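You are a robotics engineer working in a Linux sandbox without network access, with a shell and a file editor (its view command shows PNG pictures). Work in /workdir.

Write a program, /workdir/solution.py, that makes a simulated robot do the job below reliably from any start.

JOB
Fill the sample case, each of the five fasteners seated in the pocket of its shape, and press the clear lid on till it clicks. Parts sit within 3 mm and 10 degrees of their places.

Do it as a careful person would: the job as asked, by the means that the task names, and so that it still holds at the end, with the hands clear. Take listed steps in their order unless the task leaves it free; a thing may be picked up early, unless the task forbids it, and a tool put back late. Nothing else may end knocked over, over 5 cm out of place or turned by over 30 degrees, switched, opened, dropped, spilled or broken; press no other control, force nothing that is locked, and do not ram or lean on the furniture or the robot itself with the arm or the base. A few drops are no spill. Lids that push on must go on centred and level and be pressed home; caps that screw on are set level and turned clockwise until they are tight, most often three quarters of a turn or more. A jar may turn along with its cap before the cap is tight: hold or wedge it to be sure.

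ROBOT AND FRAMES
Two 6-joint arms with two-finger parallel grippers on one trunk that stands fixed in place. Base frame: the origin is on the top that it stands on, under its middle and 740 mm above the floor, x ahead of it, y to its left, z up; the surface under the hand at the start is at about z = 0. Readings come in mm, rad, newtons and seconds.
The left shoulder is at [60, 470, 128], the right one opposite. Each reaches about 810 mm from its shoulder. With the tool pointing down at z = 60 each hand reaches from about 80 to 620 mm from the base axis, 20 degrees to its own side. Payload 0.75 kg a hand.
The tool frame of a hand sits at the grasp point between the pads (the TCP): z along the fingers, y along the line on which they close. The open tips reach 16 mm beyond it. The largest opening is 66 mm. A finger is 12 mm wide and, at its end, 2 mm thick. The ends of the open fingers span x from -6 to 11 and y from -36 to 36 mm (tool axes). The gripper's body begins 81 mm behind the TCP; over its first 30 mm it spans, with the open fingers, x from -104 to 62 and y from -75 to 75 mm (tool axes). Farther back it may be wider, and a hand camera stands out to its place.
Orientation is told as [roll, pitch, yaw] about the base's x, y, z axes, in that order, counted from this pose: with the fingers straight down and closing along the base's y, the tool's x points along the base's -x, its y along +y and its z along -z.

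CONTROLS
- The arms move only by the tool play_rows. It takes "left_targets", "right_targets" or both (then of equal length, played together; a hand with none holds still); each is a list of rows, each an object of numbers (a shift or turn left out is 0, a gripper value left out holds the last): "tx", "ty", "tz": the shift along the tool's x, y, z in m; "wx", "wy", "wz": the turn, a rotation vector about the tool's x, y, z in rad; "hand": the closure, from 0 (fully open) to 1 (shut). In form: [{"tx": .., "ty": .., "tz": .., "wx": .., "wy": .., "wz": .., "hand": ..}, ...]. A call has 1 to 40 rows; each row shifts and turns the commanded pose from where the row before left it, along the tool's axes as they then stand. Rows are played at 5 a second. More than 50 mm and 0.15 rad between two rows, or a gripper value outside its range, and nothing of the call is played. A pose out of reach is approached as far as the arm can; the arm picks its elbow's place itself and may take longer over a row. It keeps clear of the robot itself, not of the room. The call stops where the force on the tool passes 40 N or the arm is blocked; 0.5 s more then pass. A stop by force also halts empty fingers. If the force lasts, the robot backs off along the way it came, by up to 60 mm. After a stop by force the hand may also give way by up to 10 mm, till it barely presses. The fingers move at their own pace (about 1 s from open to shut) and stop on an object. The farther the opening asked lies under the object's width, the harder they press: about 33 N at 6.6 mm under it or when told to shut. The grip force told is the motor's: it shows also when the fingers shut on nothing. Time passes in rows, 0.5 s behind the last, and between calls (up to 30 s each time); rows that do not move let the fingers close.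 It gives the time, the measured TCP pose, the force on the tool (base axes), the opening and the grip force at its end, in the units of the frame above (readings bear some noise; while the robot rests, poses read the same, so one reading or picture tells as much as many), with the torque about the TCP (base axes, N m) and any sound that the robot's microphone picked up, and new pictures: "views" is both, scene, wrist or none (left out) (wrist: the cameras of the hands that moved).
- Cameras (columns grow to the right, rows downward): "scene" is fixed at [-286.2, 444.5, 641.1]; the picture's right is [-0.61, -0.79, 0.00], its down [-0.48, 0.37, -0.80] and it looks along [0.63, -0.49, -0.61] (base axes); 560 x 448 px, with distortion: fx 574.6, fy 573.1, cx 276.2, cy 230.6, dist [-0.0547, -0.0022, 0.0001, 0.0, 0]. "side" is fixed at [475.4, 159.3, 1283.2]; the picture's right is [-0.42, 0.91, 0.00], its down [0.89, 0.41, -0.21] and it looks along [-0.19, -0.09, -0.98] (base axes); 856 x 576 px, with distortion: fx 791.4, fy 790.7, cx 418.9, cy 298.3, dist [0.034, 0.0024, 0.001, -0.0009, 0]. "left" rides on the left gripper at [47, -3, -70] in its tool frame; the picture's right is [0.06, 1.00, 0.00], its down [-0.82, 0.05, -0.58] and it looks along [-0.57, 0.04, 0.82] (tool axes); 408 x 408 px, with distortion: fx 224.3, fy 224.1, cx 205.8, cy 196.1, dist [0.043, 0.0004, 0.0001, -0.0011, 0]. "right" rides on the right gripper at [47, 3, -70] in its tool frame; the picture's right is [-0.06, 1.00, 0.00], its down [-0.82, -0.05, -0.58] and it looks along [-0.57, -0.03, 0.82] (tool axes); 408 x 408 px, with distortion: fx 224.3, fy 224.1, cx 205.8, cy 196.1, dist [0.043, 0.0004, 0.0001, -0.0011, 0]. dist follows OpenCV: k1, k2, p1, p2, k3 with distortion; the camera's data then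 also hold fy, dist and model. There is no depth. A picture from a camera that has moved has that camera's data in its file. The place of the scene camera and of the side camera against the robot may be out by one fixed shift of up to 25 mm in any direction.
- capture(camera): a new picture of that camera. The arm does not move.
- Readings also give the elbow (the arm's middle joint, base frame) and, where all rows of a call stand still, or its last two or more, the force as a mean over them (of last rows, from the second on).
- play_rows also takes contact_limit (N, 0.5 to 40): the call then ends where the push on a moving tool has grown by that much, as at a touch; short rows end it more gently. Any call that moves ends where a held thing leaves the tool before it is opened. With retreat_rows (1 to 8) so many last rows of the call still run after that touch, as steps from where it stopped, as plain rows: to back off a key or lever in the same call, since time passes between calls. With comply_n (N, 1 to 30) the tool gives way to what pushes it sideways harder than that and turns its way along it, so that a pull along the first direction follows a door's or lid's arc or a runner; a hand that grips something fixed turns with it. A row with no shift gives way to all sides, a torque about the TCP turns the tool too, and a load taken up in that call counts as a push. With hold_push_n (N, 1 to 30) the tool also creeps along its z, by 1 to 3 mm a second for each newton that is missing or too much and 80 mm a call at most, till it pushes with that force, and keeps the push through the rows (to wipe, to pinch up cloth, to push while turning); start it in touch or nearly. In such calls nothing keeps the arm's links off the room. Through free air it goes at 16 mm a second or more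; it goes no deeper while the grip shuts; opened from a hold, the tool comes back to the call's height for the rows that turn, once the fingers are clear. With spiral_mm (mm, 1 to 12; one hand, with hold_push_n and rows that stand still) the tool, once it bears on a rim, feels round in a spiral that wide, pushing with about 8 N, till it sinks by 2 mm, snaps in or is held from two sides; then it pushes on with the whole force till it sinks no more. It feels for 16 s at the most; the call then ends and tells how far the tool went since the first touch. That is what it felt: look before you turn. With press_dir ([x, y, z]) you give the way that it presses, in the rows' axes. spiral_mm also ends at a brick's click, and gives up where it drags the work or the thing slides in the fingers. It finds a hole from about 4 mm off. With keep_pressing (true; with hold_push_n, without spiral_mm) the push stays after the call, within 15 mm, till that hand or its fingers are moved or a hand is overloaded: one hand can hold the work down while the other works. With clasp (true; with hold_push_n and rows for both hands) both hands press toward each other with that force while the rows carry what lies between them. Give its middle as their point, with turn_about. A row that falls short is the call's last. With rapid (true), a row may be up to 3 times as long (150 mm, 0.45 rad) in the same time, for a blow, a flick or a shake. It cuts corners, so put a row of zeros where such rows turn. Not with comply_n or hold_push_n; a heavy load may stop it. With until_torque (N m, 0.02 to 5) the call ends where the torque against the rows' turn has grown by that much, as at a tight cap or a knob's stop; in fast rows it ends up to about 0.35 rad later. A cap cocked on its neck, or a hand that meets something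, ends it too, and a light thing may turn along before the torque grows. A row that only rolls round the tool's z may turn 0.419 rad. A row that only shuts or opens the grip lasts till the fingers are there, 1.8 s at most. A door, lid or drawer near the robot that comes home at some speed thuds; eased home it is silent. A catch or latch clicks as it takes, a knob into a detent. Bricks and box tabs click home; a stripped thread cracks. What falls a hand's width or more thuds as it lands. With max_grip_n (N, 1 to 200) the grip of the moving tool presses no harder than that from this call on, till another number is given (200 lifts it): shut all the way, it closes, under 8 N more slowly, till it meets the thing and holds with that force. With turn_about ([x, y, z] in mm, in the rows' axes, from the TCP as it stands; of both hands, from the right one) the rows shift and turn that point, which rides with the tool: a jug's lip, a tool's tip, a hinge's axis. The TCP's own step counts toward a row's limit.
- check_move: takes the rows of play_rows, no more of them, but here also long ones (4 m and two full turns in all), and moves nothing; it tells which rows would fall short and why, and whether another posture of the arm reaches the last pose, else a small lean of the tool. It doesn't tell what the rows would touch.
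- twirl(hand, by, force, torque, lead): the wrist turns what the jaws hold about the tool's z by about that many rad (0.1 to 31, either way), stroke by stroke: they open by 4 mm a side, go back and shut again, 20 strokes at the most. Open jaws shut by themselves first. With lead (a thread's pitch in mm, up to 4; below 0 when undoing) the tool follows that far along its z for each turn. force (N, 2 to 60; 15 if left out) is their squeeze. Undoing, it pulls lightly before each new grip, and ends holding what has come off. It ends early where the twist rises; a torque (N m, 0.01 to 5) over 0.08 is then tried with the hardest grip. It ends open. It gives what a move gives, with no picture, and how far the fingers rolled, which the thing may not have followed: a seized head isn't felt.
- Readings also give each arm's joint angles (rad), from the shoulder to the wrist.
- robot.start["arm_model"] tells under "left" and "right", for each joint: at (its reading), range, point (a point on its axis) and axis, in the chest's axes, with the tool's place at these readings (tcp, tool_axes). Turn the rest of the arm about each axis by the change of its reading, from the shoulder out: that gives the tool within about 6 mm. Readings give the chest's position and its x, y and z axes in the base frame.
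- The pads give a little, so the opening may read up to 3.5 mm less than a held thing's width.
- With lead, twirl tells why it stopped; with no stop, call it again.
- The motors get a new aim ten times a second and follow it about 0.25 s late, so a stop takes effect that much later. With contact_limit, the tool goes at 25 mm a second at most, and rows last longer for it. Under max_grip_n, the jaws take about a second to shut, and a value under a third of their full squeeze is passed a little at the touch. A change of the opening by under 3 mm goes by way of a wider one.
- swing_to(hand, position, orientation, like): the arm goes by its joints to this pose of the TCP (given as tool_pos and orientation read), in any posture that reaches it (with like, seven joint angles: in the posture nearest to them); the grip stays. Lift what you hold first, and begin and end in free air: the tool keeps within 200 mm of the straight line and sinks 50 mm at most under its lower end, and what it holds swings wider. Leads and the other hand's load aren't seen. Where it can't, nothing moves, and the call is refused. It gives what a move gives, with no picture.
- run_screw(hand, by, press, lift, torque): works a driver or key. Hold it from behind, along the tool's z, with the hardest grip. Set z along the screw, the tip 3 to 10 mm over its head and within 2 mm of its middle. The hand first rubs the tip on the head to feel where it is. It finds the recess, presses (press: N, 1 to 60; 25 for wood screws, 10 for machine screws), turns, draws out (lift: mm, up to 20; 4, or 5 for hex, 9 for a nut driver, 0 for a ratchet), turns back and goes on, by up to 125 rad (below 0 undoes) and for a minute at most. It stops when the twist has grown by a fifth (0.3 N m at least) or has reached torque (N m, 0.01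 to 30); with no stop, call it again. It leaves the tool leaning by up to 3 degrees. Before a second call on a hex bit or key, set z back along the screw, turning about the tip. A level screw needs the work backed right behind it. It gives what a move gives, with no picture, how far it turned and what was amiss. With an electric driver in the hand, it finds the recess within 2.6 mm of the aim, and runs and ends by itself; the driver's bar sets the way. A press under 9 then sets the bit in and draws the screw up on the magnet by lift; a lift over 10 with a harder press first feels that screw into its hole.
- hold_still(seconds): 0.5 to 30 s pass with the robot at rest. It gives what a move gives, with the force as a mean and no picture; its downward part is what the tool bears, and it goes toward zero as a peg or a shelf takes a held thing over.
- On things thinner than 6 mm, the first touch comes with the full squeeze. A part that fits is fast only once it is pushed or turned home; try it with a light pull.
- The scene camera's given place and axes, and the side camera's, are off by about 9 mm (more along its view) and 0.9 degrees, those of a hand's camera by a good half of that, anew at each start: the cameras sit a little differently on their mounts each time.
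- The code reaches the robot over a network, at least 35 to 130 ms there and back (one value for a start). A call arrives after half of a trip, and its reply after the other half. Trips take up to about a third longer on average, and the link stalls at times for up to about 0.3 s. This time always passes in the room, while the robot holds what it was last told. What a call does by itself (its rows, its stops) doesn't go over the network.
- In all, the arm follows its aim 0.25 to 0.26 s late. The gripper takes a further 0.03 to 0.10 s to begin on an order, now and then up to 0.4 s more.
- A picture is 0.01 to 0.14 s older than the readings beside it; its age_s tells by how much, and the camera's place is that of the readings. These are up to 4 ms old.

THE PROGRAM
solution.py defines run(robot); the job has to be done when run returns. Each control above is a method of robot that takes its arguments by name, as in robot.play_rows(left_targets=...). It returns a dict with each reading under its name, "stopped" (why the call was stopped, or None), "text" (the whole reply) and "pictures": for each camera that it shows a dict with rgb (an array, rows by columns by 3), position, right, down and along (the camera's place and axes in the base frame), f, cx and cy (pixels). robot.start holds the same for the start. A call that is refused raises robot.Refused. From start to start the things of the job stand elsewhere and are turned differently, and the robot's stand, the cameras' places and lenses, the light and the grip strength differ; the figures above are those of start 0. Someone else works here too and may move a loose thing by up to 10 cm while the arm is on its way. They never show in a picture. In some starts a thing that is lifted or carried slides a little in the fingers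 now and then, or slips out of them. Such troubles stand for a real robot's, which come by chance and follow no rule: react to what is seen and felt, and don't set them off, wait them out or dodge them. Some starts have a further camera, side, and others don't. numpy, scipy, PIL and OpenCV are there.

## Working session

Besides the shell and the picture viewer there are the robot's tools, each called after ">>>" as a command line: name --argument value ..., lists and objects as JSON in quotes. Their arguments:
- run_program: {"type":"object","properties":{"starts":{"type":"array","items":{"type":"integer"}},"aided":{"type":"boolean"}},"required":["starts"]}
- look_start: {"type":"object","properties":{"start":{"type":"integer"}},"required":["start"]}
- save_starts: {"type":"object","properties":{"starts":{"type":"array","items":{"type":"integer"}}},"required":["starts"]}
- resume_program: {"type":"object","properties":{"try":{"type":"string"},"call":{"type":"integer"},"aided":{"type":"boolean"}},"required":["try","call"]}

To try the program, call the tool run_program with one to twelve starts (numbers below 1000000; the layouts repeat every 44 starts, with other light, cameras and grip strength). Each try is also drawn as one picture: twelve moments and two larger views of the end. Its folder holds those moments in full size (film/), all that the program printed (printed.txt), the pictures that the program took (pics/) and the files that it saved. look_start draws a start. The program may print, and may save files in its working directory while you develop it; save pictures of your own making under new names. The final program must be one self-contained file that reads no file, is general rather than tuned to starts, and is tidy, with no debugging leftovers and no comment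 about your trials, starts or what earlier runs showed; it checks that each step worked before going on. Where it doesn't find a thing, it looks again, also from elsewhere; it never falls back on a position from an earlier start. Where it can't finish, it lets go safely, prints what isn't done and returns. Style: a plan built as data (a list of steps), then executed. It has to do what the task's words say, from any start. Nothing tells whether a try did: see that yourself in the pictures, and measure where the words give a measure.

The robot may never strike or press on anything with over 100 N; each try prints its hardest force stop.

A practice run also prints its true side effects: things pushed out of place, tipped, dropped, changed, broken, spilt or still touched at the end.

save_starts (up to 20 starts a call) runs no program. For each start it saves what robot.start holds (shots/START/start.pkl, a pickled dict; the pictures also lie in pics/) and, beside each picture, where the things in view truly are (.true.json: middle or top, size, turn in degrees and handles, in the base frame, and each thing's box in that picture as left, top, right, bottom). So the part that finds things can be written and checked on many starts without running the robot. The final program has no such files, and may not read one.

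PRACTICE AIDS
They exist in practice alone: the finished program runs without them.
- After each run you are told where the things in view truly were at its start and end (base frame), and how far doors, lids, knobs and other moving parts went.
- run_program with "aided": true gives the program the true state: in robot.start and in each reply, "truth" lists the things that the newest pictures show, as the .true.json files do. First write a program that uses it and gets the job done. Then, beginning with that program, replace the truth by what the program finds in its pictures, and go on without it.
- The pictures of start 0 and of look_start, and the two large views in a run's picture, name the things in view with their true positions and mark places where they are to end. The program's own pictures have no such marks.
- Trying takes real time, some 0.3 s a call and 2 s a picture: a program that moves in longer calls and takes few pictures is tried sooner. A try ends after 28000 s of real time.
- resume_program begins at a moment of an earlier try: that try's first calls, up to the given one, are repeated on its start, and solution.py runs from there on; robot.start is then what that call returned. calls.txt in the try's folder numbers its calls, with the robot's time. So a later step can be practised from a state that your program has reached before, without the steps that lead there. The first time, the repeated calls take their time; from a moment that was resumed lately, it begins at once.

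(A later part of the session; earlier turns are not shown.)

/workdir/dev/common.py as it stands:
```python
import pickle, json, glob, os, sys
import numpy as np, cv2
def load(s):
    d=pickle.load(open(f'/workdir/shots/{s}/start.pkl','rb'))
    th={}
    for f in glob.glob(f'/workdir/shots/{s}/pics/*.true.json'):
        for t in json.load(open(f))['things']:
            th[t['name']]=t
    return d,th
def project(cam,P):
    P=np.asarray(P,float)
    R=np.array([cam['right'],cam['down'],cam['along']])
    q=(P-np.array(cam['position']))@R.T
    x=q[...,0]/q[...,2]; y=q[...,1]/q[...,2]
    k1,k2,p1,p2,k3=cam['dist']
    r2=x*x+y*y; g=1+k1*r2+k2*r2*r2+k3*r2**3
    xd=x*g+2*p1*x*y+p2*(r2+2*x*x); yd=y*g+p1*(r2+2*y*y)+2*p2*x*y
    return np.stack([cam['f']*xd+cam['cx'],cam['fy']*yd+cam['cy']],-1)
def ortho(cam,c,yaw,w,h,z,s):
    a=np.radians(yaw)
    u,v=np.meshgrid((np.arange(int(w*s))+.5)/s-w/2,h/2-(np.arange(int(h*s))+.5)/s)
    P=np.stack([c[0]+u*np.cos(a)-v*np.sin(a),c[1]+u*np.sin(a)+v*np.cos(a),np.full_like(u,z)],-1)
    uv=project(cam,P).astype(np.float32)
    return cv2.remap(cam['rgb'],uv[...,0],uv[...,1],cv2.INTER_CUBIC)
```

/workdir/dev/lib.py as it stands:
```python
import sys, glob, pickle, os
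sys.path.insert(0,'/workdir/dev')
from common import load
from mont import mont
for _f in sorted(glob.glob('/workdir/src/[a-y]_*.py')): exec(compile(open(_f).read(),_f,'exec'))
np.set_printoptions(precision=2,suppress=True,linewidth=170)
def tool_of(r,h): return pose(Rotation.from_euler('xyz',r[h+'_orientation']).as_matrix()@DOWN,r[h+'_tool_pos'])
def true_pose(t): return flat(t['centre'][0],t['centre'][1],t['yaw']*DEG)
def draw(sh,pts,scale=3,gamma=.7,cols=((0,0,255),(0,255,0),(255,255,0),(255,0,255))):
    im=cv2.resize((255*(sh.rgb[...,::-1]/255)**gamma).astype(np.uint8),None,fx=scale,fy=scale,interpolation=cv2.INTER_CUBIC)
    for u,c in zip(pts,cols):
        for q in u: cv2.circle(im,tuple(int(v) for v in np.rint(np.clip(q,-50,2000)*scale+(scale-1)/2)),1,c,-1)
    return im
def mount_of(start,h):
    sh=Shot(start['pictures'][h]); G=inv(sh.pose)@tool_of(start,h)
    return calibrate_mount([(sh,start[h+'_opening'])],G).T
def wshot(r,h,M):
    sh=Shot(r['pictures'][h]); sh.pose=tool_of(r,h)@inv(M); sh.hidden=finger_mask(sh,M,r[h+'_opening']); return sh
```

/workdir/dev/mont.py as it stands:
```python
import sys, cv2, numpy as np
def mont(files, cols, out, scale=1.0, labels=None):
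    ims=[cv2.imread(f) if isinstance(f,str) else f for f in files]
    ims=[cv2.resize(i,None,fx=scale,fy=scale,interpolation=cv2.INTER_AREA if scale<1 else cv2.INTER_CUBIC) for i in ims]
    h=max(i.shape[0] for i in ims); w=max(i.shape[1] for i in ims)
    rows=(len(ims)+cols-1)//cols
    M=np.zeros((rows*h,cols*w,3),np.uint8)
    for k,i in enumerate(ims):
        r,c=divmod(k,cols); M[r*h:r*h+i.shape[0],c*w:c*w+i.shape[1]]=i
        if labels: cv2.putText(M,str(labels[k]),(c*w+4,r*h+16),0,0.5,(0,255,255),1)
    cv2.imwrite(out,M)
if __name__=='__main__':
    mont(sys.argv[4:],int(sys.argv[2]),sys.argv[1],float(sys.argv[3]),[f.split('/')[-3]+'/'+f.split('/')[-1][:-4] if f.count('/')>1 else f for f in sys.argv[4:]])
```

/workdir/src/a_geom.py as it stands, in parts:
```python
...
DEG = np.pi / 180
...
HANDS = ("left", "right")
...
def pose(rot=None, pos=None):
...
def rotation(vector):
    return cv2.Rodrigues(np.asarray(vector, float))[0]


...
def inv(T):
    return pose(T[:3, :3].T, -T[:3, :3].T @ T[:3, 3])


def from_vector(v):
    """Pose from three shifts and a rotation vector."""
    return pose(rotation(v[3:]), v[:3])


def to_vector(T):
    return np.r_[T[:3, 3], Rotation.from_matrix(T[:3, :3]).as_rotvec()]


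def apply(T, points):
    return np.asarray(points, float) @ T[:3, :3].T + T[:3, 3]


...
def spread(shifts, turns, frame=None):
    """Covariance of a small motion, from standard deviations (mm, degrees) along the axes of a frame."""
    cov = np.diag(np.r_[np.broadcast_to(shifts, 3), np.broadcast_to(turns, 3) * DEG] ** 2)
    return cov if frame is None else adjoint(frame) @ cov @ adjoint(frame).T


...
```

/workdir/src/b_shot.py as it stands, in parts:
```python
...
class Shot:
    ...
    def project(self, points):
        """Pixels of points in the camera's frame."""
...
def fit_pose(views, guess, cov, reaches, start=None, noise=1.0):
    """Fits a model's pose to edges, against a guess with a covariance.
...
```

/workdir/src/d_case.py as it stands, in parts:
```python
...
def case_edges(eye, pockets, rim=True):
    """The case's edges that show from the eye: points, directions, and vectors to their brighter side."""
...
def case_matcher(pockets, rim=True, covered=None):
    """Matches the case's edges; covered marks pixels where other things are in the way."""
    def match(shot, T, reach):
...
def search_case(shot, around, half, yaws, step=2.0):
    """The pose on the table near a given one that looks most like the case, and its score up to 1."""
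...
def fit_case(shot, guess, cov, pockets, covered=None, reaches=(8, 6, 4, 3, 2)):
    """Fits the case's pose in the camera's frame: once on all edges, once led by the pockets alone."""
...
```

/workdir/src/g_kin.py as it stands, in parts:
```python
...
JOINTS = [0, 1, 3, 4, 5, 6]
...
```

```bash
cd /workdir; cat > dev/t12.py <<'EOF'
from lib import *
import time
for run in ('008_start28','008_start33'):
    log=pickle.load(open(f'/workdir/runs/{run}/log.pkl','rb'))
    st=log[0][1]
    M={h:mount_of(st,h) for h in HANDS}
    out=[]
    case=[t for t in st['truth'] if t['name']=='sample case'][0]
    print(run,case)
    for tag,r,cmd in log[1:]:
        if ' v' not in tag: continue
        h=tag.split()[0]
        for t in r['truth']:
            if t['name']=='sample case': case=t
        sh=wshot(r,h,M[h])
        Tc=true_pose(case)
        t0=time.time()
        G,sc=search_case(sh,Tc,(40,40),np.arange(-8,8.1,2)*DEG)
        t1=time.time()
        guess=inv(sh.pose)@G
        # uncertainty: camera turned about its own place
        cov=spread((6,6,6),3,inv(guess))+spread((3,3,1),(.1,.1,2))
        f=fit_case(sh,guess,cov,list(POCKETS),reaches=(10,8,6,4,3,2))
        tool_true=Tc@inv(f.T)@M[h]
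        rd=tool_of(r,h)
        e=np.r_[tool_true[:3,3]-rd[:3,3],Rotation.from_matrix(tool_true[:3,:3]@rd[:3,:3].T).as_rotvec()/DEG]
        print(tag,'sc %.2f'%sc,'good',f.good,'%.2f'%f.share,e,np.array(r[h+'_joint angles'])[JOINTS],'%.2f %.2f'%(t1-t0,time.time()-t1))
        out.append((h,tag,np.array(r[h+'_joint angles'])[JOINTS],rd,f.T,f.cov,f.share,f.good,case))
    pickle.dump((st,M,out),open(f'/workdir/dev/fits_{run}.pkl','wb'))
EOF
cd dev && python t12.py
```

```text
008_start28 {'name': 'sample case', 'centre': [321.0, 113.0, 11.0], 'size': [200.0, 118.0, 21.0], 'yaw': -89.0, 'tilt': 0, 'foot_top_z': [0.0, 21.0]}
left v0 sc 0.26 good 251 0.74 [ 0.68  2.96  8.59 -1.57  2.65  0.07] [ 0.78  0.49  1.06  0.09  1.71 -2.47] 0.06 0.13
left v1 sc 0.20 good 327 0.83 [ 1.    2.2   7.64 -1.35  3.03  0.26] [ 0.78  0.49  1.15  0.11  1.64 -2.37] 0.06 0.13
left v2 sc 0.61 good 220 0.91 [-4.05  4.14  4.81 -0.6   2.02  0.88] [ 1.02  0.24  1.53 -0.09  1.31 -2.26] 0.06 0.12
left v3 sc -0.04 good 20 0.07 [-46.47 -25.45   1.21  -0.3    0.87   9.41] [ 0.52  0.56  0.94  0.38  1.87 -2.08] 0.06 0.12
left v4 sc -0.07 good 63 0.15 [22.1  28.76 -4.11 -0.85 -0.51 -7.73] [ 0.47  0.32  1.39  0.39  1.59 -1.94] 0.05 0.12
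left v5 sc 0.54 good 151 0.52 [-9.73 -7.48  4.97  1.79  1.04 -0.15] [ 0.85  0.36  1.28  0.02  1.53 -1.85] 0.05 0.11
left v6 sc 0.63 good 259 0.90 [-3.65  4.6   4.13 -0.37  2.25  0.91] [ 1.04  0.3   1.48 -0.19  1.33 -1.81] 0.05 0.11
left v7 sc 0.63 good 138 0.60 [-12.92   6.22  -0.78  -0.47  -1.71   1.37] [ 1.1   0.29  1.55 -0.25  1.29 -1.7 ] 0.05 0.11
left v8 sc 0.30 good 152 0.50 [ -9.16 -12.72 -10.17  -4.56   1.55   1.21] [ 0.47  0.15  1.75  0.51  1.19 -1.54] 0.06 0.12
left v9 sc 0.63 good 262 0.86 [-5.13  4.59  6.01 -0.98  1.83  0.68] [ 0.95  0.27  1.43 -0.1   1.47 -1.32] 0.06 0.11
left v10 sc 0.57 good 150 0.59 [-10.58   3.01  -0.76  -2.76   1.     1.43] [ 0.8   0.27  1.41  0.05  1.47 -1.31] 0.05 0.11
left v11 sc 0.48 good 263 0.89 [-0.84  4.02  8.01 -1.77  2.64  1.05] [ 0.73  0.11  1.78  0.24  1.18 -1.27] 0.06 0.11
left v12 sc 0.55 good 139 0.60 [-9.    8.43 -0.08 -2.76  0.49  1.76] [ 1.08  0.37  1.41 -0.19  1.42 -1.26] 0.05 0.10
left v13 sc 0.49 good 121 0.61 [-5.3   5.34 -1.25 -2.82  2.4   1.6 ] [ 0.97  0.32  1.48 -0.04  1.36 -1.23] 0.05 0.10
left v14 sc 0.40 good 101 0.53 [-9.69  2.61 -3.12 -3.82  0.88  2.82] [ 0.88  0.27  1.63  0.13  1.21 -1.18] 0.05 0.10
left v15 sc 0.35 good 239 0.91 [ 0.56  4.44  8.12 -1.98  2.36  0.96] [ 0.64  0.03  1.88  0.39  1.   -1.07] 0.05 0.11
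left v16 sc 0.61 good 219 0.88 [-3.3   4.89  5.23 -1.06  2.52  0.99] [ 0.98  0.35  1.44 -0.09  1.44 -0.82] 0.05 0.11
left v17 sc 0.47 good 162 0.60 [-7.59 -1.39  9.17 -0.17  0.93  2.43] [ 0.73  0.03  1.86  0.24  1.   -0.78] 0.05 0.11
left v18 sc 0.61 good 178 0.61 [-10.61  -4.59   8.51   0.93   0.53   2.09] [ 0.87  0.16  1.6   0.07  1.31 -0.73] 0.05 0.11
left v19 sc 0.41 good 140 0.59 [-6.1   1.16  2.78 -1.87  1.19  2.35] [ 0.77  0.1   1.81  0.22  0.97 -0.71] 0.05 0.10
left v20 sc 0.61 good 188 0.56 [-3.33 -3.12 -7.06 -2.95  3.1   0.87] [ 0.74 -0.01  1.74  0.15  1.25 -0.71] 0.06 0.12
left v21 sc 0.64 good 222 0.76 [-4.35  1.45  6.37 -0.67  2.3   0.76] [ 0.9   0.2   1.51  0.02  1.38 -0.43] 0.06 0.11
left v22 sc 0.62 good 147 0.50 [-6.68  4.28 -3.98 -3.47  2.07  1.62] [ 0.89  0.3   1.47 -0.02  1.42 -0.42] 0.06 0.11
left v23 sc 0.37 good 228 0.71 [-6.15 -3.7   7.3  -0.31  1.85  0.86] [ 0.75 -0.26  1.98  0.13  1.12 -0.41] 0.05 0.11
left v24 sc 0.29 good 239 0.95 [-2.26  5.54  5.98 -1.43  2.22  1.21] [ 0.78 -0.17  2.07  0.18  0.8  -0.4 ] 0.05 0.10
left v25 sc 0.29 good 222 0.69 [-5.   -3.4   7.26 -0.25  1.91  0.93] [ 0.75 -0.18  1.95  0.12  1.02 -0.34] 0.05 0.11
left v26 sc 0.63 good 151 0.52 [-11.79  -6.81   7.38   1.79  -0.86   1.7 ] [0.89 0.5  1.17 0.05 1.64 0.34] 0.05 0.11
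left v27 sc 0.71 good 204 0.79 [-4.54  5.76  6.44 -1.27  2.67  0.49] [ 1.01  0.18  1.54 -0.06  1.33  0.46] 0.05 0.12
left v28 sc 0.29 good 396 0.90 [-4.5   8.62 -0.55 -0.56  2.06  1.14] [ 1.21 -0.08  1.91 -0.3   1.01  0.77] 0.05 0.14
left v29 sc 0.47 good 256 0.81 [-4.31  6.56  1.82 -0.88  2.17  1.31] [ 1.07  0.11  1.76 -0.26  1.15  1.12] 0.06 0.12
left v30 sc 0.72 good 252 0.75 [-5.93  0.59  7.23 -1.03  1.28  0.3 ] [0.83 0.29 1.35 0.17 1.54 1.34] 0.06 0.12
left v31 sc 0.52 good 261 0.88 [-4.32  5.58  1.66 -0.05  2.23  1.34] [ 1.18  0.3   1.51 -0.31  1.31  1.55] 0.06 0.11
left v32 sc 0.58 good 370 0.93 [-6.48  4.43  0.77  0.22  2.09  1.03] [ 1.25  0.14  1.54 -0.23  1.48  1.6 ] 0.05 0.12
left v33 sc 0.29 good 386 0.95 [-2.85  8.48 -0.98  0.24  2.21  1.54] [ 1.32  0.27  1.61 -0.52  1.25  1.63] 0.05 0.13
left v34 sc 0.29 good 408 0.97 [-3.3   8.18  0.78  0.42  2.67  1.42] [ 1.42  0.31  1.53 -0.49  1.42  1.85] 0.06 0.13
left v35 sc 0.70 good 227 0.78 [-6.28  0.08  7.05 -0.55  1.22  0.35] [0.87 0.27 1.4  0.13 1.45 1.92] 0.06 0.11
left v36 sc 0.62 good 230 0.86 [-4.78  5.73  1.21 -0.59  1.57  1.23] [ 1.09  0.36  1.46 -0.24  1.4   1.94] 0.05 0.11
left v37 sc 0.68 good 234 0.87 [-4.11  3.3   2.55 -0.14  2.19  1.19] [ 1.08  0.36  1.4  -0.15  1.47  1.99] 0.06 0.11
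left v38 sc 0.74 good 251 0.83 [-4.99  2.14  2.39  0.17  2.06  0.45] [ 1.11  0.4   1.16 -0.13  1.64  2.  ] 0.06 0.12
left v39 sc 0.50 good 425 0.94 [-4.86  6.37  0.15  0.45  2.3   0.69] [ 1.4   0.4   1.2  -0.37  1.77  2.07] 0.06 0.12
left v40 sc 0.63 good 250 0.86 [-3.78  3.76  3.09 -0.29  2.43  1.14] [ 1.1   0.37  1.4  -0.17  1.49  2.14] 0.05 0.11
left v41 sc 0.56 good 297 0.93 [-2.91  3.98  1.4   0.02  2.35  0.65] [ 1.21  0.66  0.94 -0.36  1.79  2.16] 0.05 0.11
left v42 sc 0.65 good 242 0.85 [-3.12  2.93  3.71 -0.18  2.4   0.6 ] [ 1.13  0.55  1.08 -0.12  1.71  2.57] 0.05 0.11
left v43 sc 0.57 good 160 0.69 [-8.53  3.55  3.49 -1.28 -1.24  1.75] [0.89 0.17 1.78 0.12 1.   2.58] 0.06 0.10
right v0 sc 0.58 good 366 0.97 [-0.72 -2.91  3.77  0.19  0.92 -1.45] [ 0.89  0.79  0.7   0.43  1.45 -1.16] 0.05 0.12
right v1 sc 0.64 good 321 0.88 [-1.15 -2.19  2.99  0.39  1.08 -1.59] [ 0.93  0.58  1.15  0.39  1.15 -1.  ] 0.06 0.12
right v2 sc 0.67 good 312 0.89 [-0.85 -2.46  3.44  0.5   1.12 -1.57] [ 0.88  0.55  1.1   0.38  1.23 -0.97] 0.05 0.11
right v3 sc 0.66 good 316 0.97 [-4.23 -2.9   2.7   0.7   0.38 -1.55] [ 1.01  0.66  0.71  0.23  1.59 -0.88] 0.05 0.11
right v4 sc 0.64 good 389 0.95 [-2.42 -2.37  2.25  0.82  0.86 -1.62] [ 0.88  0.41  1.3   0.35  1.12 -0.87] 0.06 0.12
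right v5 sc 0.67 good 350 0.88 [-2.31 -2.4   1.64  0.92  1.05 -1.44] [ 1.03  0.37  1.31  0.26  1.12 -0.67] 0.05 0.11
right v6 sc 0.68 good 351 0.91 [-2.36 -2.24  1.69  0.86  0.97 -1.49] [ 1.03  0.4   1.29  0.26  1.1  -0.66] 0.06 0.11
right v7 sc 0.65 good 360 0.98 [-3.69 -2.2   1.76  0.99  0.78 -1.55] [ 1.04  0.16  1.59  0.24  0.99 -0.56] 0.05 0.11
right v8 sc 0.69 good 268 0.94 [-3.92 -2.35  1.69  0.97  0.47 -1.53] [ 1.1   0.56  1.02  0.06  1.28 -0.26] 0.06 0.11
right v9 sc 0.57 good 469 0.96 [-3.98 -1.65  0.94  0.74  0.62 -1.71] [ 1.21  0.25  1.66 -0.04  0.78  0.04] 0.06 0.13
right v10 sc 0.70 good 311 0.91 [-5.03 -0.88  2.    0.69  0.4  -1.53] [ 1.23  0.67  0.82 -0.14  1.38  0.42] 0.05 0.12
right v11 sc 0.68 good 286 0.88 [-5.33 -1.05  1.7   0.68  0.2  -1.5 ] [ 1.22  0.68  0.81 -0.14  1.47  0.54] 0.05 0.11
008_start33 {'name': 'sample case', 'centre': [293.0, 132.0, 11.0], 'size': [200.0, 118.0, 21.0], 'yaw': -87.0, 'tilt': 0, 'foot_top_z': [0.0, 21.0]}
left v0 sc 0.66 good 272 0.93 [ 4.68  2.79  4.96  3.02 -2.19 -3.17] [ 1.    0.13  1.74 -0.06  1.21 -2.57] 0.06 0.11
left v1 sc 0.45 good 319 0.87 [ 6.83  3.81  4.9   2.73 -0.8  -2.51] [ 0.8   0.37  1.26  0.08  1.64 -2.47] 0.06 0.12
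left v2 sc 0.48 good 300 0.89 [ 6.    3.28  5.08  2.9  -1.12 -2.81] [ 0.87  0.37  1.31  0.12  1.61 -2.37] 0.06 0.12
left v3 sc 0.42 good 297 0.85 [ 6.37  3.65  3.89  2.78 -0.71 -2.85] [ 0.8   0.37  1.34  0.11  1.57 -2.36] 0.06 0.12
left v4 sc 0.65 good 290 0.89 [ 4.93  1.5   4.88  3.53 -2.03 -3.07] [ 1.05  0.15  1.67 -0.09  1.27 -2.22] 0.06 0.12
left v5 sc -0.02 good 32 0.11 [-46.93 -29.95   1.44  -0.04   0.66   7.61] [ 0.52  0.41  1.19  0.37  1.78 -2.12] 0.06 0.11
left v6 sc 0.10 good 342 0.86 [ 4.77  5.9  -1.67  2.58  0.64 -3.25] [ 0.46  0.2   1.56  0.38  1.54 -1.96] 0.06 0.16
left v7 sc 0.53 good 249 0.92 [ 6.06  5.14  5.73  2.41 -1.28 -2.5 ] [ 0.87  0.24  1.45  0.02  1.47 -1.83] 0.07 0.16
left v8 sc 0.64 good 262 0.93 [ 4.74  1.93  6.81  2.86 -2.36 -2.83] [ 1.07  0.2   1.62 -0.19  1.3  -1.77] 0.07 0.12
left v9 sc 0.60 good 235 0.94 [ 6.09  1.54  7.36  2.88 -1.97 -2.93] [ 1.15  0.19  1.68 -0.26  1.26 -1.65] 0.06 0.12
left v10 sc 0.25 good 366 0.90 [ 1.24  5.16  0.48  2.98 -0.38 -4.02] [ 0.46  0.05  1.89  0.52  1.16 -1.57] 0.06 0.13
left v11 sc 0.64 good 280 0.91 [ 6.29  5.09  4.76  2.85 -0.8  -2.81] [ 0.82  0.13  1.56  0.05  1.43 -1.29] 0.05 0.12
left v12 sc 0.62 good 274 0.88 [ 4.98  5.67  5.66  2.07 -1.71 -2.39] [ 0.98  0.17  1.56 -0.1   1.44 -1.28] 0.06 0.11
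left v13 sc 0.54 good 220 0.87 [ 3.69  6.26  1.83  2.65 -0.67 -3.56] [ 0.74  0.01  1.91  0.24  1.15 -1.26] 0.06 0.11
left v14 sc 0.61 good 215 0.91 [ 5.51  1.51  6.97  2.92 -1.96 -2.92] [ 1.11  0.28  1.56 -0.2   1.38 -1.22] 0.06 0.11
left v15 sc 0.58 good 162 0.63 [ 5.94  8.57 -1.8  -0.42 -0.27 -1.9 ] [ 1.    0.22  1.63 -0.04  1.33 -1.19] 0.06 0.11
left v16 sc 0.50 good 117 0.62 [ 4.15  7.19 -5.36 -0.32  0.35 -2.39] [ 0.91  0.16  1.77  0.13  1.16 -1.16] 0.06 0.11
left v17 sc 0.45 good 247 0.97 [ 1.28  5.29  0.5   2.83 -0.82 -3.81] [ 0.65 -0.07  2.    0.38  0.99 -1.06] 0.06 0.11
left v18 sc 0.66 good 267 0.91 [ 5.85  3.63  6.78  2.73 -1.39 -2.91] [ 1.01  0.25  1.59 -0.1   1.4  -0.78] 0.06 0.11
left v19 sc 0.57 good 262 0.94 [ 2.44  5.08  0.67  2.72 -0.95 -3.7 ] [ 0.74 -0.07  1.98  0.25  0.98 -0.77] 0.06 0.12
left v20 sc 0.69 good 269 0.94 [ 6.07  4.83  4.88  2.91 -0.95 -3.05] [ 0.9   0.05  1.74  0.06  1.27 -0.69] 0.06 0.12
left v21 sc 0.50 good 206 0.95 [ 2.55  4.38  0.05  2.42 -1.07 -3.69] [ 0.79 -0.    1.94  0.21  0.94 -0.69] 0.06 0.11
left v22 sc 0.68 good 329 0.95 [ 4.6   6.95  2.07  2.71 -0.91 -3.04] [ 0.76 -0.12  1.86  0.15  1.24 -0.69] 0.06 0.13
left v23 sc 0.67 good 286 0.93 [ 4.6   4.12  5.45  2.89 -1.46 -2.72] [ 0.94  0.09  1.65  0.02  1.34 -0.41] 0.06 0.12
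left v24 sc 0.68 good 259 0.87 [ 6.83  3.78  5.92  2.83 -0.64 -3.12] [ 0.92  0.2   1.62 -0.02  1.38 -0.39] 0.06 0.12
left v25 sc 0.55 good 390 0.98 [ 4.95  7.71  3.11  2.98 -0.87 -2.92] [ 0.78 -0.37  2.07  0.12  1.14 -0.38] 0.06 0.13
left v26 sc 0.44 good 238 0.96 [ 1.3   4.44  2.43  3.29 -1.43 -3.31] [ 0.81 -0.29  2.17  0.16  0.81 -0.36] 0.06 0.12
left v27 sc 0.45 good 294 0.96 [ 3.65  6.57  2.5   3.03 -1.04 -3.05] [ 0.78 -0.29  2.05  0.11  1.03 -0.32] 0.06 0.12
left v28 sc 0.37 good 324 0.92 [ 2.02  4.57  2.87  3.27 -1.29 -3.45] [ 0.85 -0.36  2.33  0.05  0.71 -0.12] 0.06 0.13
left v29 sc 0.63 good 214 0.90 [ 6.72  3.45  5.21  2.5  -0.35 -2.95] [0.91 0.39 1.34 0.05 1.58 0.36] 0.06 0.12
left v30 sc 0.65 good 195 0.85 [ 6.39  4.93  6.93  2.21 -1.14 -3.04] [ 1.05  0.09  1.67 -0.07  1.3   0.51] 0.06 0.11
left v31 sc 0.45 good 360 0.95 [ 4.3   2.66  4.68  2.07 -3.18 -2.76] [ 1.28 -0.16  2.   -0.33  1.02  0.85] 0.06 0.12
left v32 sc 0.48 good 249 0.86 [ 4.78  2.18  6.17  2.52 -2.35 -3.19] [ 1.12  0.03  1.88 -0.26  1.13  1.17] 0.06 0.11
left v33 sc 0.74 good 266 0.86 [ 4.68  7.13  3.58  1.53 -1.32 -3.12] [0.85 0.18 1.51 0.16 1.49 1.35] 0.07 0.16
left v34 sc 0.45 good 271 0.89 [ 4.52  0.67  8.35  2.27 -2.32 -2.92] [ 1.23  0.22  1.63 -0.31  1.29  1.6 ] 0.07 0.15
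left v35 sc 0.56 good 411 0.96 [ 4.6   1.13  5.83  2.49 -3.   -2.32] [ 1.31  0.05  1.66 -0.23  1.47  1.66] 0.06 0.13
left v36 sc 0.37 good 341 0.93 [ 4.63 -1.19  8.02  2.23 -2.95 -2.67] [ 1.38  0.19  1.73 -0.52  1.24  1.7 ] 0.06 0.12
left v37 sc 0.64 good 224 0.84 [ 5.03  3.42  4.21  2.66 -1.33 -3.02] [0.89 0.17 1.55 0.12 1.4  1.93] 0.06 0.11
left v38 sc 0.46 good 244 0.93 [ 5.68  0.62  7.99  2.5  -1.73 -2.87] [ 1.13  0.27  1.6  -0.23  1.37  1.98] 0.06 0.12
left v39 sc 0.53 good 260 0.89 [ 4.94  1.01  5.05  3.04 -2.48 -2.65] [ 1.11  0.27  1.55 -0.14  1.42  2.03] 0.06 0.12
left v40 sc 0.61 good 260 0.92 [ 4.29  0.07  4.82  3.22 -2.46 -2.13] [ 1.14  0.3   1.32 -0.13  1.6   2.05] 0.06 0.13
left v41 sc 0.49 good 243 0.86 [ 5.34  1.28  7.21  2.54 -1.97 -2.87] [ 1.13  0.28  1.55 -0.16  1.45  2.18] 0.06 0.14
left v42 sc 0.47 good 260 0.85 [ 4.   -1.    9.5   2.41 -2.13 -2.26] [ 1.24  0.54  1.15 -0.34  1.72  2.22] 0.06 0.12
left v43 sc 0.41 good 456 0.94 [ 2.52 -1.8   7.92  2.34 -2.53 -1.66] [ 1.39  0.74  0.82 -0.36  1.94  2.31] 0.06 0.13
right v0 sc 0.56 good 372 0.99 [ 1.83 -6.61  6.35  0.5   0.54  2.2 ] [ 0.95  0.78  0.72  0.41  1.43 -1.1 ] 0.06 0.13
right v1 sc 0.61 good 299 0.88 [ 0.78 -5.47  4.98  0.37  0.49  2.13] [ 0.99  0.58  1.15  0.38  1.13 -0.93] 0.06 0.12
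right v2 sc 0.65 good 308 0.88 [ 0.98 -6.11  5.34  0.48  0.57  2.13] [ 0.95  0.54  1.12  0.36  1.19 -0.9 ] 0.06 0.12
right v3 sc 0.66 good 306 0.98 [-1.39 -7.79  5.11  0.55  0.23  2.29] [ 1.07  0.68  0.68  0.22  1.59 -0.82] 0.06 0.12
right v4 sc 0.67 good 356 0.89 [ 0.02 -6.62  4.07  0.27  0.42  1.98] [ 1.1   0.38  1.28  0.23  1.11 -0.59] 0.06 0.13
right v5 sc 0.68 good 356 0.90 [-0.02 -6.3   4.01  0.23  0.43  1.99] [ 1.11  0.41  1.28  0.23  1.08 -0.58] 0.06 0.12
right v6 sc 0.68 good 333 0.94 [-0.64 -6.41  3.83 -0.04  0.24  1.95] [ 1.13  0.18  1.57  0.2   0.97 -0.47] 0.06 0.12
right v7 sc 0.74 good 310 0.91 [ 0.92 -7.07  3.96 -0.04  0.89  2.14] [ 1.16  0.59  0.97  0.05  1.3  -0.2 ] 0.06 0.13
right v8 sc 0.62 good 452 0.94 [ 0.11 -5.85  2.01 -0.71 -0.03  1.49] [ 1.28  0.28  1.62 -0.08  0.79  0.13] 0.06 0.13
right v9 sc 0.72 good 387 0.93 [-0.91 -7.26  2.63 -0.5  -0.01  1.58] [ 1.24  0.28  1.37 -0.09  1.06  0.18] 0.06 0.16
right v10 sc 0.74 good 306 0.91 [-0.97 -5.82  3.53 -0.83  0.27  1.84] [ 1.29  0.74  0.71 -0.15  1.44  0.48] 0.07 0.16
right v11 sc 0.71 good 306 0.93 [-2.65 -4.78  2.83 -0.81 -0.    1.79] [ 1.28  0.74  0.71 -0.15  1.51  0.59] 0.07 0.13
```

```bash
cd /workdir; cat > dev/t13.py <<'EOF'
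from lib import *
run='008_start28'
log=pickle.load(open(f'/workdir/runs/{run}/log.pkl','rb'))
st,M,out=pickle.load(open(f'/workdir/dev/fits_{run}.pkl','rb'))
R={t:r for t,r,c in log}
ims=[];lab=[]
for h,tag,q,rd,T,cov,share,good,case in out:
    if tag in ('left v5','left v10','left v3','left v18'):
        sh=wshot(R[tag],h,M[h])
        p,d,b=case_edges(inv(T)[:3,3],list(POCKETS))
        ims.append(draw(sh,[sh.project(apply(T,p))],2)); lab.append(tag)
mont(ims,2,'/workdir/view/a.png',1,lab)
EOF
cd dev && python t13.py
```

```text
(no output)
```

View /workdir/view/a.png

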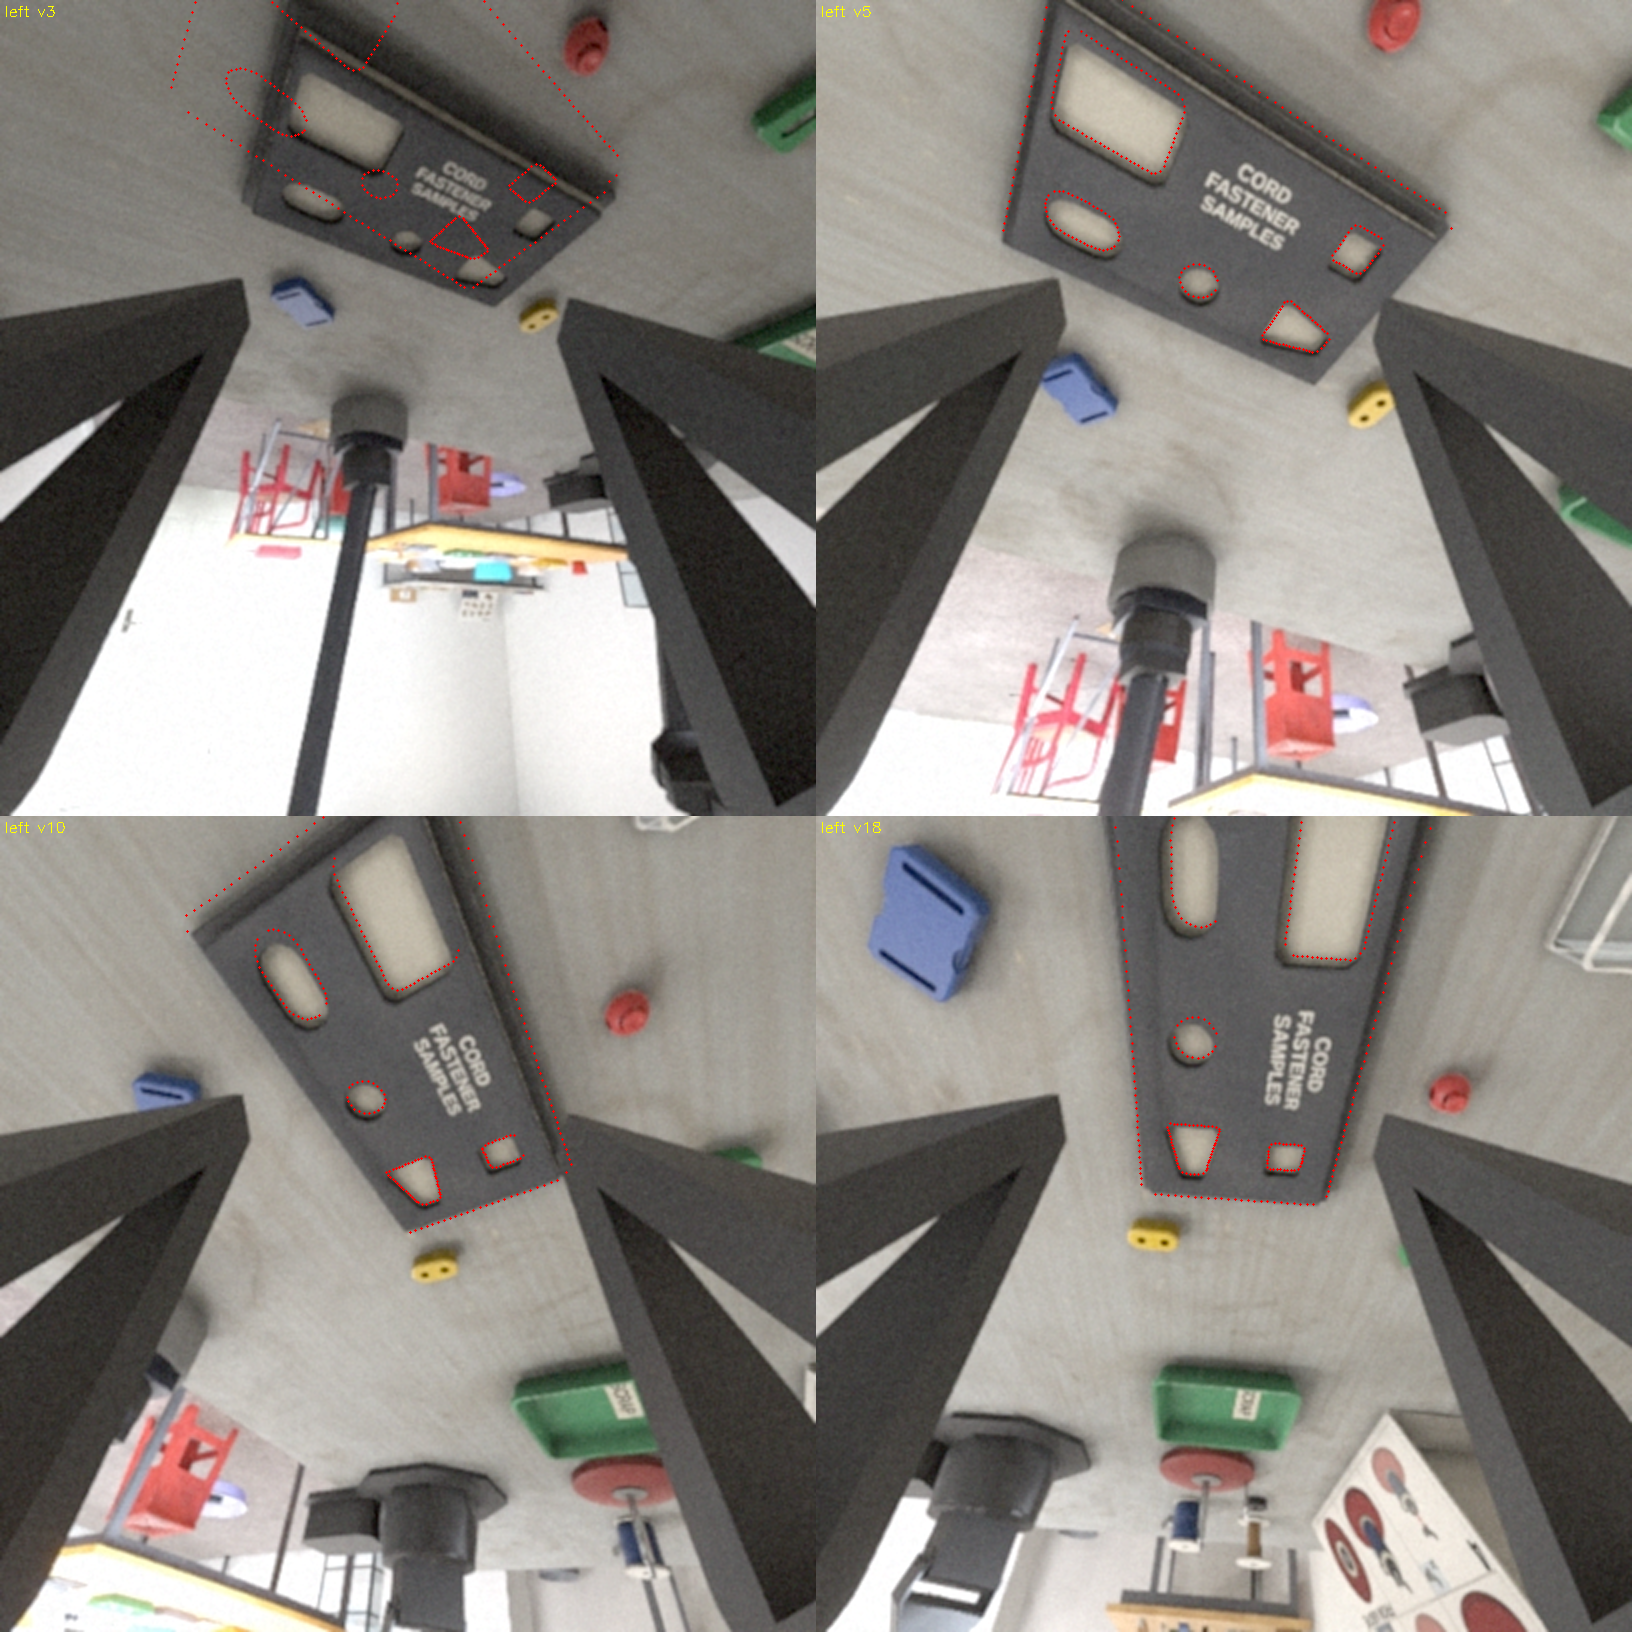

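```bash
cd /workdir; cat > dev/t13.py <<'EOF'
from lib import *
run='008_start28'
log=pickle.load(open(f'/workdir/runs/{run}/log.pkl','rb'))
st,M,out=pickle.load(open(f'/workdir/dev/fits_{run}.pkl','rb'))
R={t:r for t,r,c in log}
ims=[];lab=[]
for h,tag,q,rd,T,cov,share,good,case in out:
    if tag in ('left v10','left v18'):
        sh=wshot(R[tag],h,M[h])
        Tc=true_pose(case)
        G,sc=search_case(sh,Tc,(40,40),np.arange(-8,8.1,2)*DEG)
        guess=inv(sh.pose)@G
        cov=spread((6,6,6),3,inv(guess))+spread((3,3,1),(.1,.1,2))
        led = fit_pose([(sh, np.eye(4), case_matcher(list(POCKETS), False, None))], guess, cov, (10,8,6,4,3))
        print(led.good,led.share)
        for T in (guess,led.T):
            p,d,b=case_edges(inv(T)[:3,3],list(POCKETS))
            ims.append(draw(sh,[sh.project(apply(T,p))],2)[:500]); lab.append(tag)
mont(ims,2,'/workdir/view/a.png',1,lab)
EOF
cd dev && python t13.py
```

```text
110 0.6111111111111112
99 0.55
```

View /workdir/view/a.png

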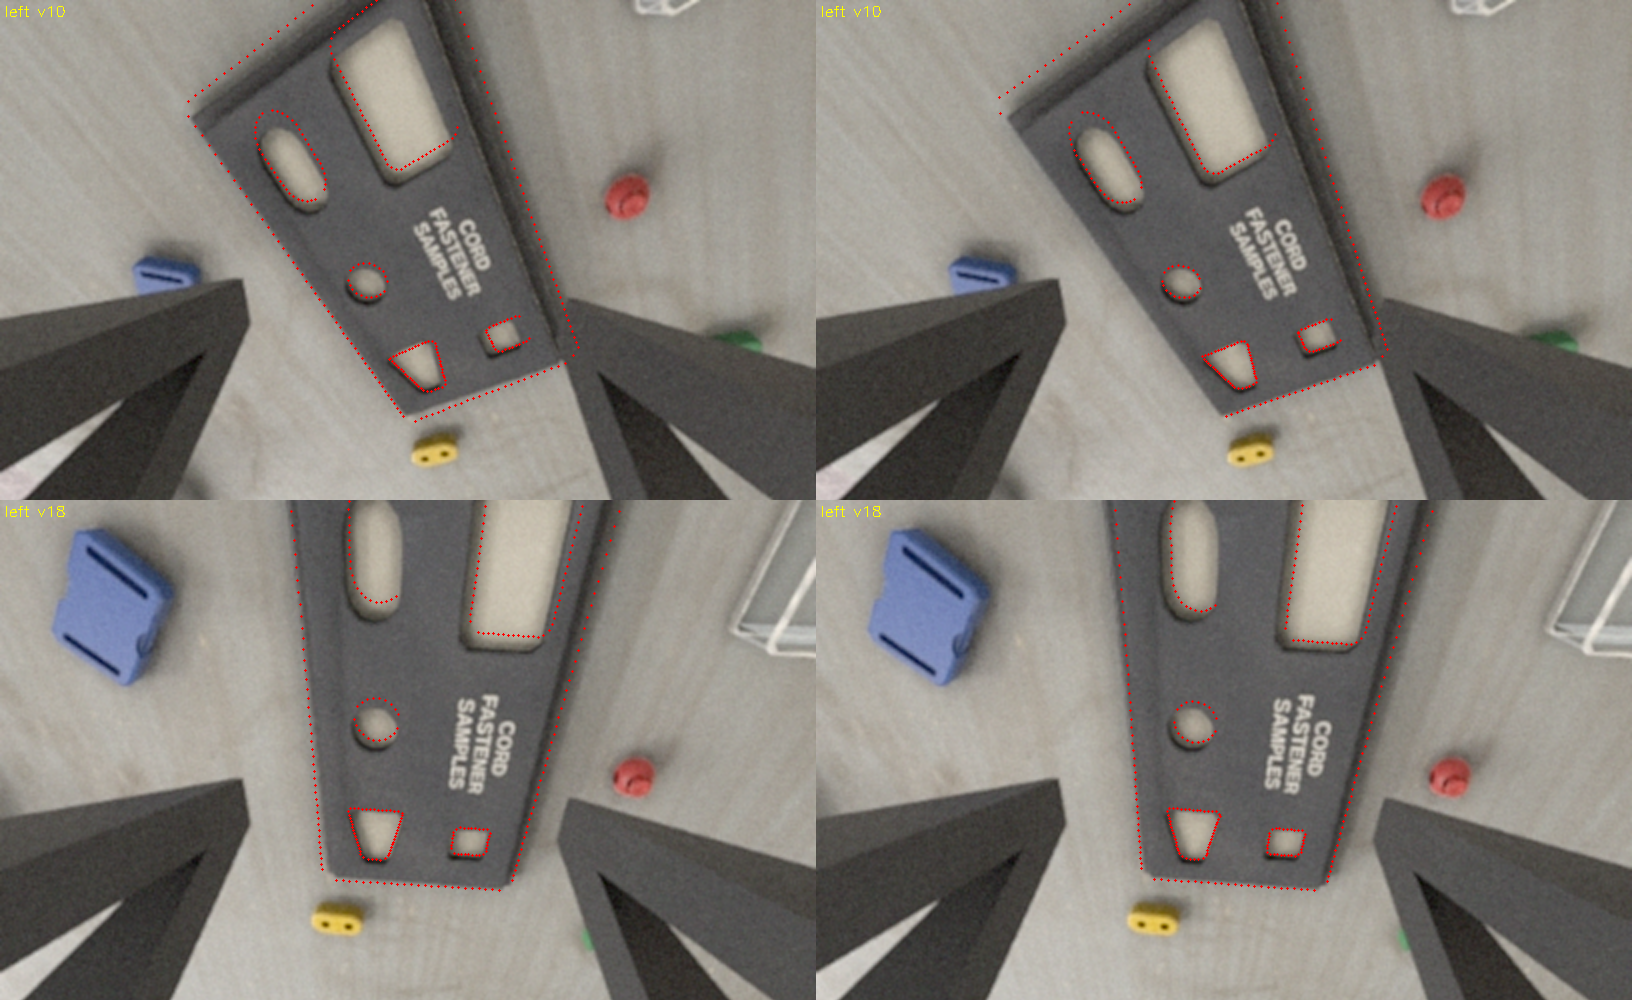

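```bash
cd /workdir; cat > dev/t14.py <<'EOF'
from lib import *
import time
def fit_pose2(views, guess, cov, reaches, start=None, noise=1.0, k=0.6, pw=1, ns=0.3):
    T = guess if start is None else start
    prior = np.linalg.inv(cov)
    info, good, sought = prior, 0, 0
    for reach in reaches:
        found = [(shot, frame, *match(shot, frame @ T, reach)) for shot, frame, match in views]
        sought = sum(len(item[5]) for item in found)
        scale = max(k * reach, 0.5) if reach>2 else 0.7
        for _ in range(3):
            rows, errors = [], []
            for shot, frame, points, normals, pixels, ok in found:
                points, normals, seen_from = points[ok], normals[ok], frame @ T
                here = shot.project(apply(seen_from, points))
                slopes = np.stack([((shot.project(apply(seen_from, points + 0.01 * axis)) - here) * normals).sum(1)
                                   for axis in np.eye(3)], 1) / 0.01
                rows.append(np.c_[slopes, np.cross(points, slopes)])
                errors.append(((pixels[ok] - here) * normals).sum(1))
            rows, errors = np.concatenate(rows), np.concatenate(errors)
            weights = 1 / (1 + (errors / scale) ** 2) ** (pw if reach>3 else 2) / (noise * max(1.0, ns*reach)) ** 2
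            info = prior + rows.T @ (rows * weights[:, None])
            T = T @ from_vector(np.linalg.solve(info, rows.T @ (weights * errors) - prior @ to_vector(inv(guess) @ T)))
            good = int((np.abs(errors) < 0.8).sum())
    return Fit(T, np.linalg.inv(info), good, sought)
data=[]
for run in ('008_start28','008_start33'):
    log=pickle.load(open(f'/workdir/runs/{run}/log.pkl','rb'))
    st,M,out=pickle.load(open(f'/workdir/dev/fits_{run}.pkl','rb'))
    R={t:r for t,r,c in log}
    for h,tag,q,rd,T,cov,share,good,case in out:
        sh=wshot(R[tag],h,M[h]); Tc=true_pose(case)
        G,sc=search_case(sh,Tc,(40,40),np.arange(-8,8.1,2)*DEG)
        if sc<0.05: continue
        guess=inv(sh.pose)@G
        cov=spread((6,6,6),3,inv(guess))+spread((3,3,1),(.1,.1,2))
        data.append((run,tag,sh,guess,cov))
for k,pw,ns,reaches in ((.6,1,.3,(10,8,6,4)),(.6,1,.15,(10,8,6,4)),(.6,1,.1,(12,10,8,6,4)),(1,1,.1,(12,10,8,6,4)),(1,1,.05,(12,10,8,6,4))):
    sh_=[]
    for run,tag,sh,guess,cov in data:
        led=fit_pose2([(sh,np.eye(4),case_matcher(list(POCKETS),False))],guess,cov,reaches,k=k,pw=pw,ns=ns)
        f=fit_pose2([(sh,np.eye(4),case_matcher(list(POCKETS),True))],guess,cov,(4,3,2),led.T,k=.35,pw=2)
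        sh_.append(f.share)
    sh_=np.array(sh_); print(k,pw,ns,reaches,(sh_<.84).sum(),(sh_<.75).sum(),len(sh_),np.sort(sh_)[:12])
EOF
cd dev && python t14.py
```

```text
0.6 1 0.3 (10, 8, 6, 4) 31 23 109 [0.4  0.4  0.47 0.5  0.5  0.51 0.52 0.53 0.54 0.54 0.55 0.55]
0.6 1 0.15 (10, 8, 6, 4) 32 23 109 [0.34 0.38 0.39 0.44 0.48 0.49 0.5  0.51 0.52 0.53 0.54 0.55]
0.6 1 0.1 (12, 10, 8, 6, 4) 29 22 109 [0.37 0.39 0.43 0.43 0.45 0.48 0.49 0.5  0.52 0.53 0.53 0.55]
1 1 0.1 (12, 10, 8, 6, 4) 29 23 109 [0.35 0.39 0.39 0.4  0.47 0.47 0.48 0.49 0.5  0.55 0.55 0.61]
1 1 0.05 (12, 10, 8, 6, 4) 29 24 109 [0.35 0.39 0.39 0.4  0.47 0.48 0.48 0.49 0.51 0.55 0.55 0.62]
```

```bash
cd /workdir; cat > dev/t13.py <<'EOF'
from lib import *
run='008_start28'
log=pickle.load(open(f'/workdir/runs/{run}/log.pkl','rb'))
st,M,out=pickle.load(open(f'/workdir/dev/fits_{run}.pkl','rb'))
R={t:r for t,r,c in log}
ims=[];lab=[]
for h in HANDS:
    print({k:v for k,v in st['pictures'][h].items() if k!='rgb'})
for h,tag,q,rd,T,cov,share,good,case in out:
    if tag in ('left v10','left v18'):
        sh=wshot(R[tag],h,M[h])
        print({k:v for k,v in R[tag]['pictures'][h].items() if k!='rgb'})
        Tc=true_pose(case)
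        E=pose(rotation(np.array([-1.2,2.4,1])*DEG))
        tool=E@rd; tool[:3,3]=rd[:3,3]+[-3,4.8,5.5]
        guess=M[h]@inv(tool)@Tc
        cov=spread((6,6,6),3,inv(guess))+spread((3,3,1),(.1,.1,2))
        led = fit_pose([(sh, np.eye(4), case_matcher(list(POCKETS), False, None))], guess, cov, (6,4,3,2,2))
        print(led.good,led.share)
        for T in (guess,led.T):
            p,d,b=case_edges(inv(T)[:3,3],list(POCKETS))
            ims.append(draw(sh,[sh.project(apply(T,p))],3)[:700,400:1000]); lab.append(tag)
mont(ims,2,'/workdir/view/a.png',1,lab)
EOF
cd dev && python t13.py
```

```text
{'position': array([303.1, 338.5, 350.5]), 'right': array([-0.06,  1.  ,  0.01]), 'down': array([0.82, 0.05, 0.56]), 'along': array([ 0.56,  0.04, -0.83]), 'f': 224.3, 'cx': 205.8, 'cy': 196.1, 'fy': 224.1, 'dist': array([ 0.04,  0.  ,  0.  , -0.  ,  0.  ]), 'model': 'radial', 'age_s': 0.034}
{'position': array([ 349.5, -467. ,  274.8]), 'right': array([0.05, 1.  , 0.  ]), 'down': array([ 0.82, -0.04,  0.56]), 'along': array([ 0.56, -0.03, -0.83]), 'f': 224.3, 'cx': 205.8, 'cy': 196.1, 'fy': 224.1, 'dist': array([ 0.04,  0.  ,  0.  , -0.  ,  0.  ]), 'model': 'radial', 'age_s': 0.048}
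{'position': array([379.2, 194.6, 235.7]), 'right': array([ 0.89, -0.46, -0.03]), 'down': array([-0.35, -0.71,  0.61]), 'along': array([-0.3 , -0.53, -0.79]), 'f': 224.3, 'cx': 205.8, 'cy': 196.1, 'fy': 224.1, 'dist': array([ 0.04,  0.  ,  0.  , -0.  ,  0.  ]), 'model': 'radial', 'age_s': 0.024}
194 0.9326923076923077
{'position': array([317.5, 197.7, 224.3]), 'right': array([ 1.  ,  0.05, -0.01]), 'down': array([ 0.04, -0.75,  0.65]), 'along': array([ 0.03, -0.65, -0.76]), 'f': 224.3, 'cx': 205.8, 'cy': 196.1, 'fy': 224.1, 'dist': array([ 0.04,  0.  ,  0.  , -0.  ,  0.  ]), 'model': 'radial', 'age_s': 0.047}
150 0.8571428571428571
```

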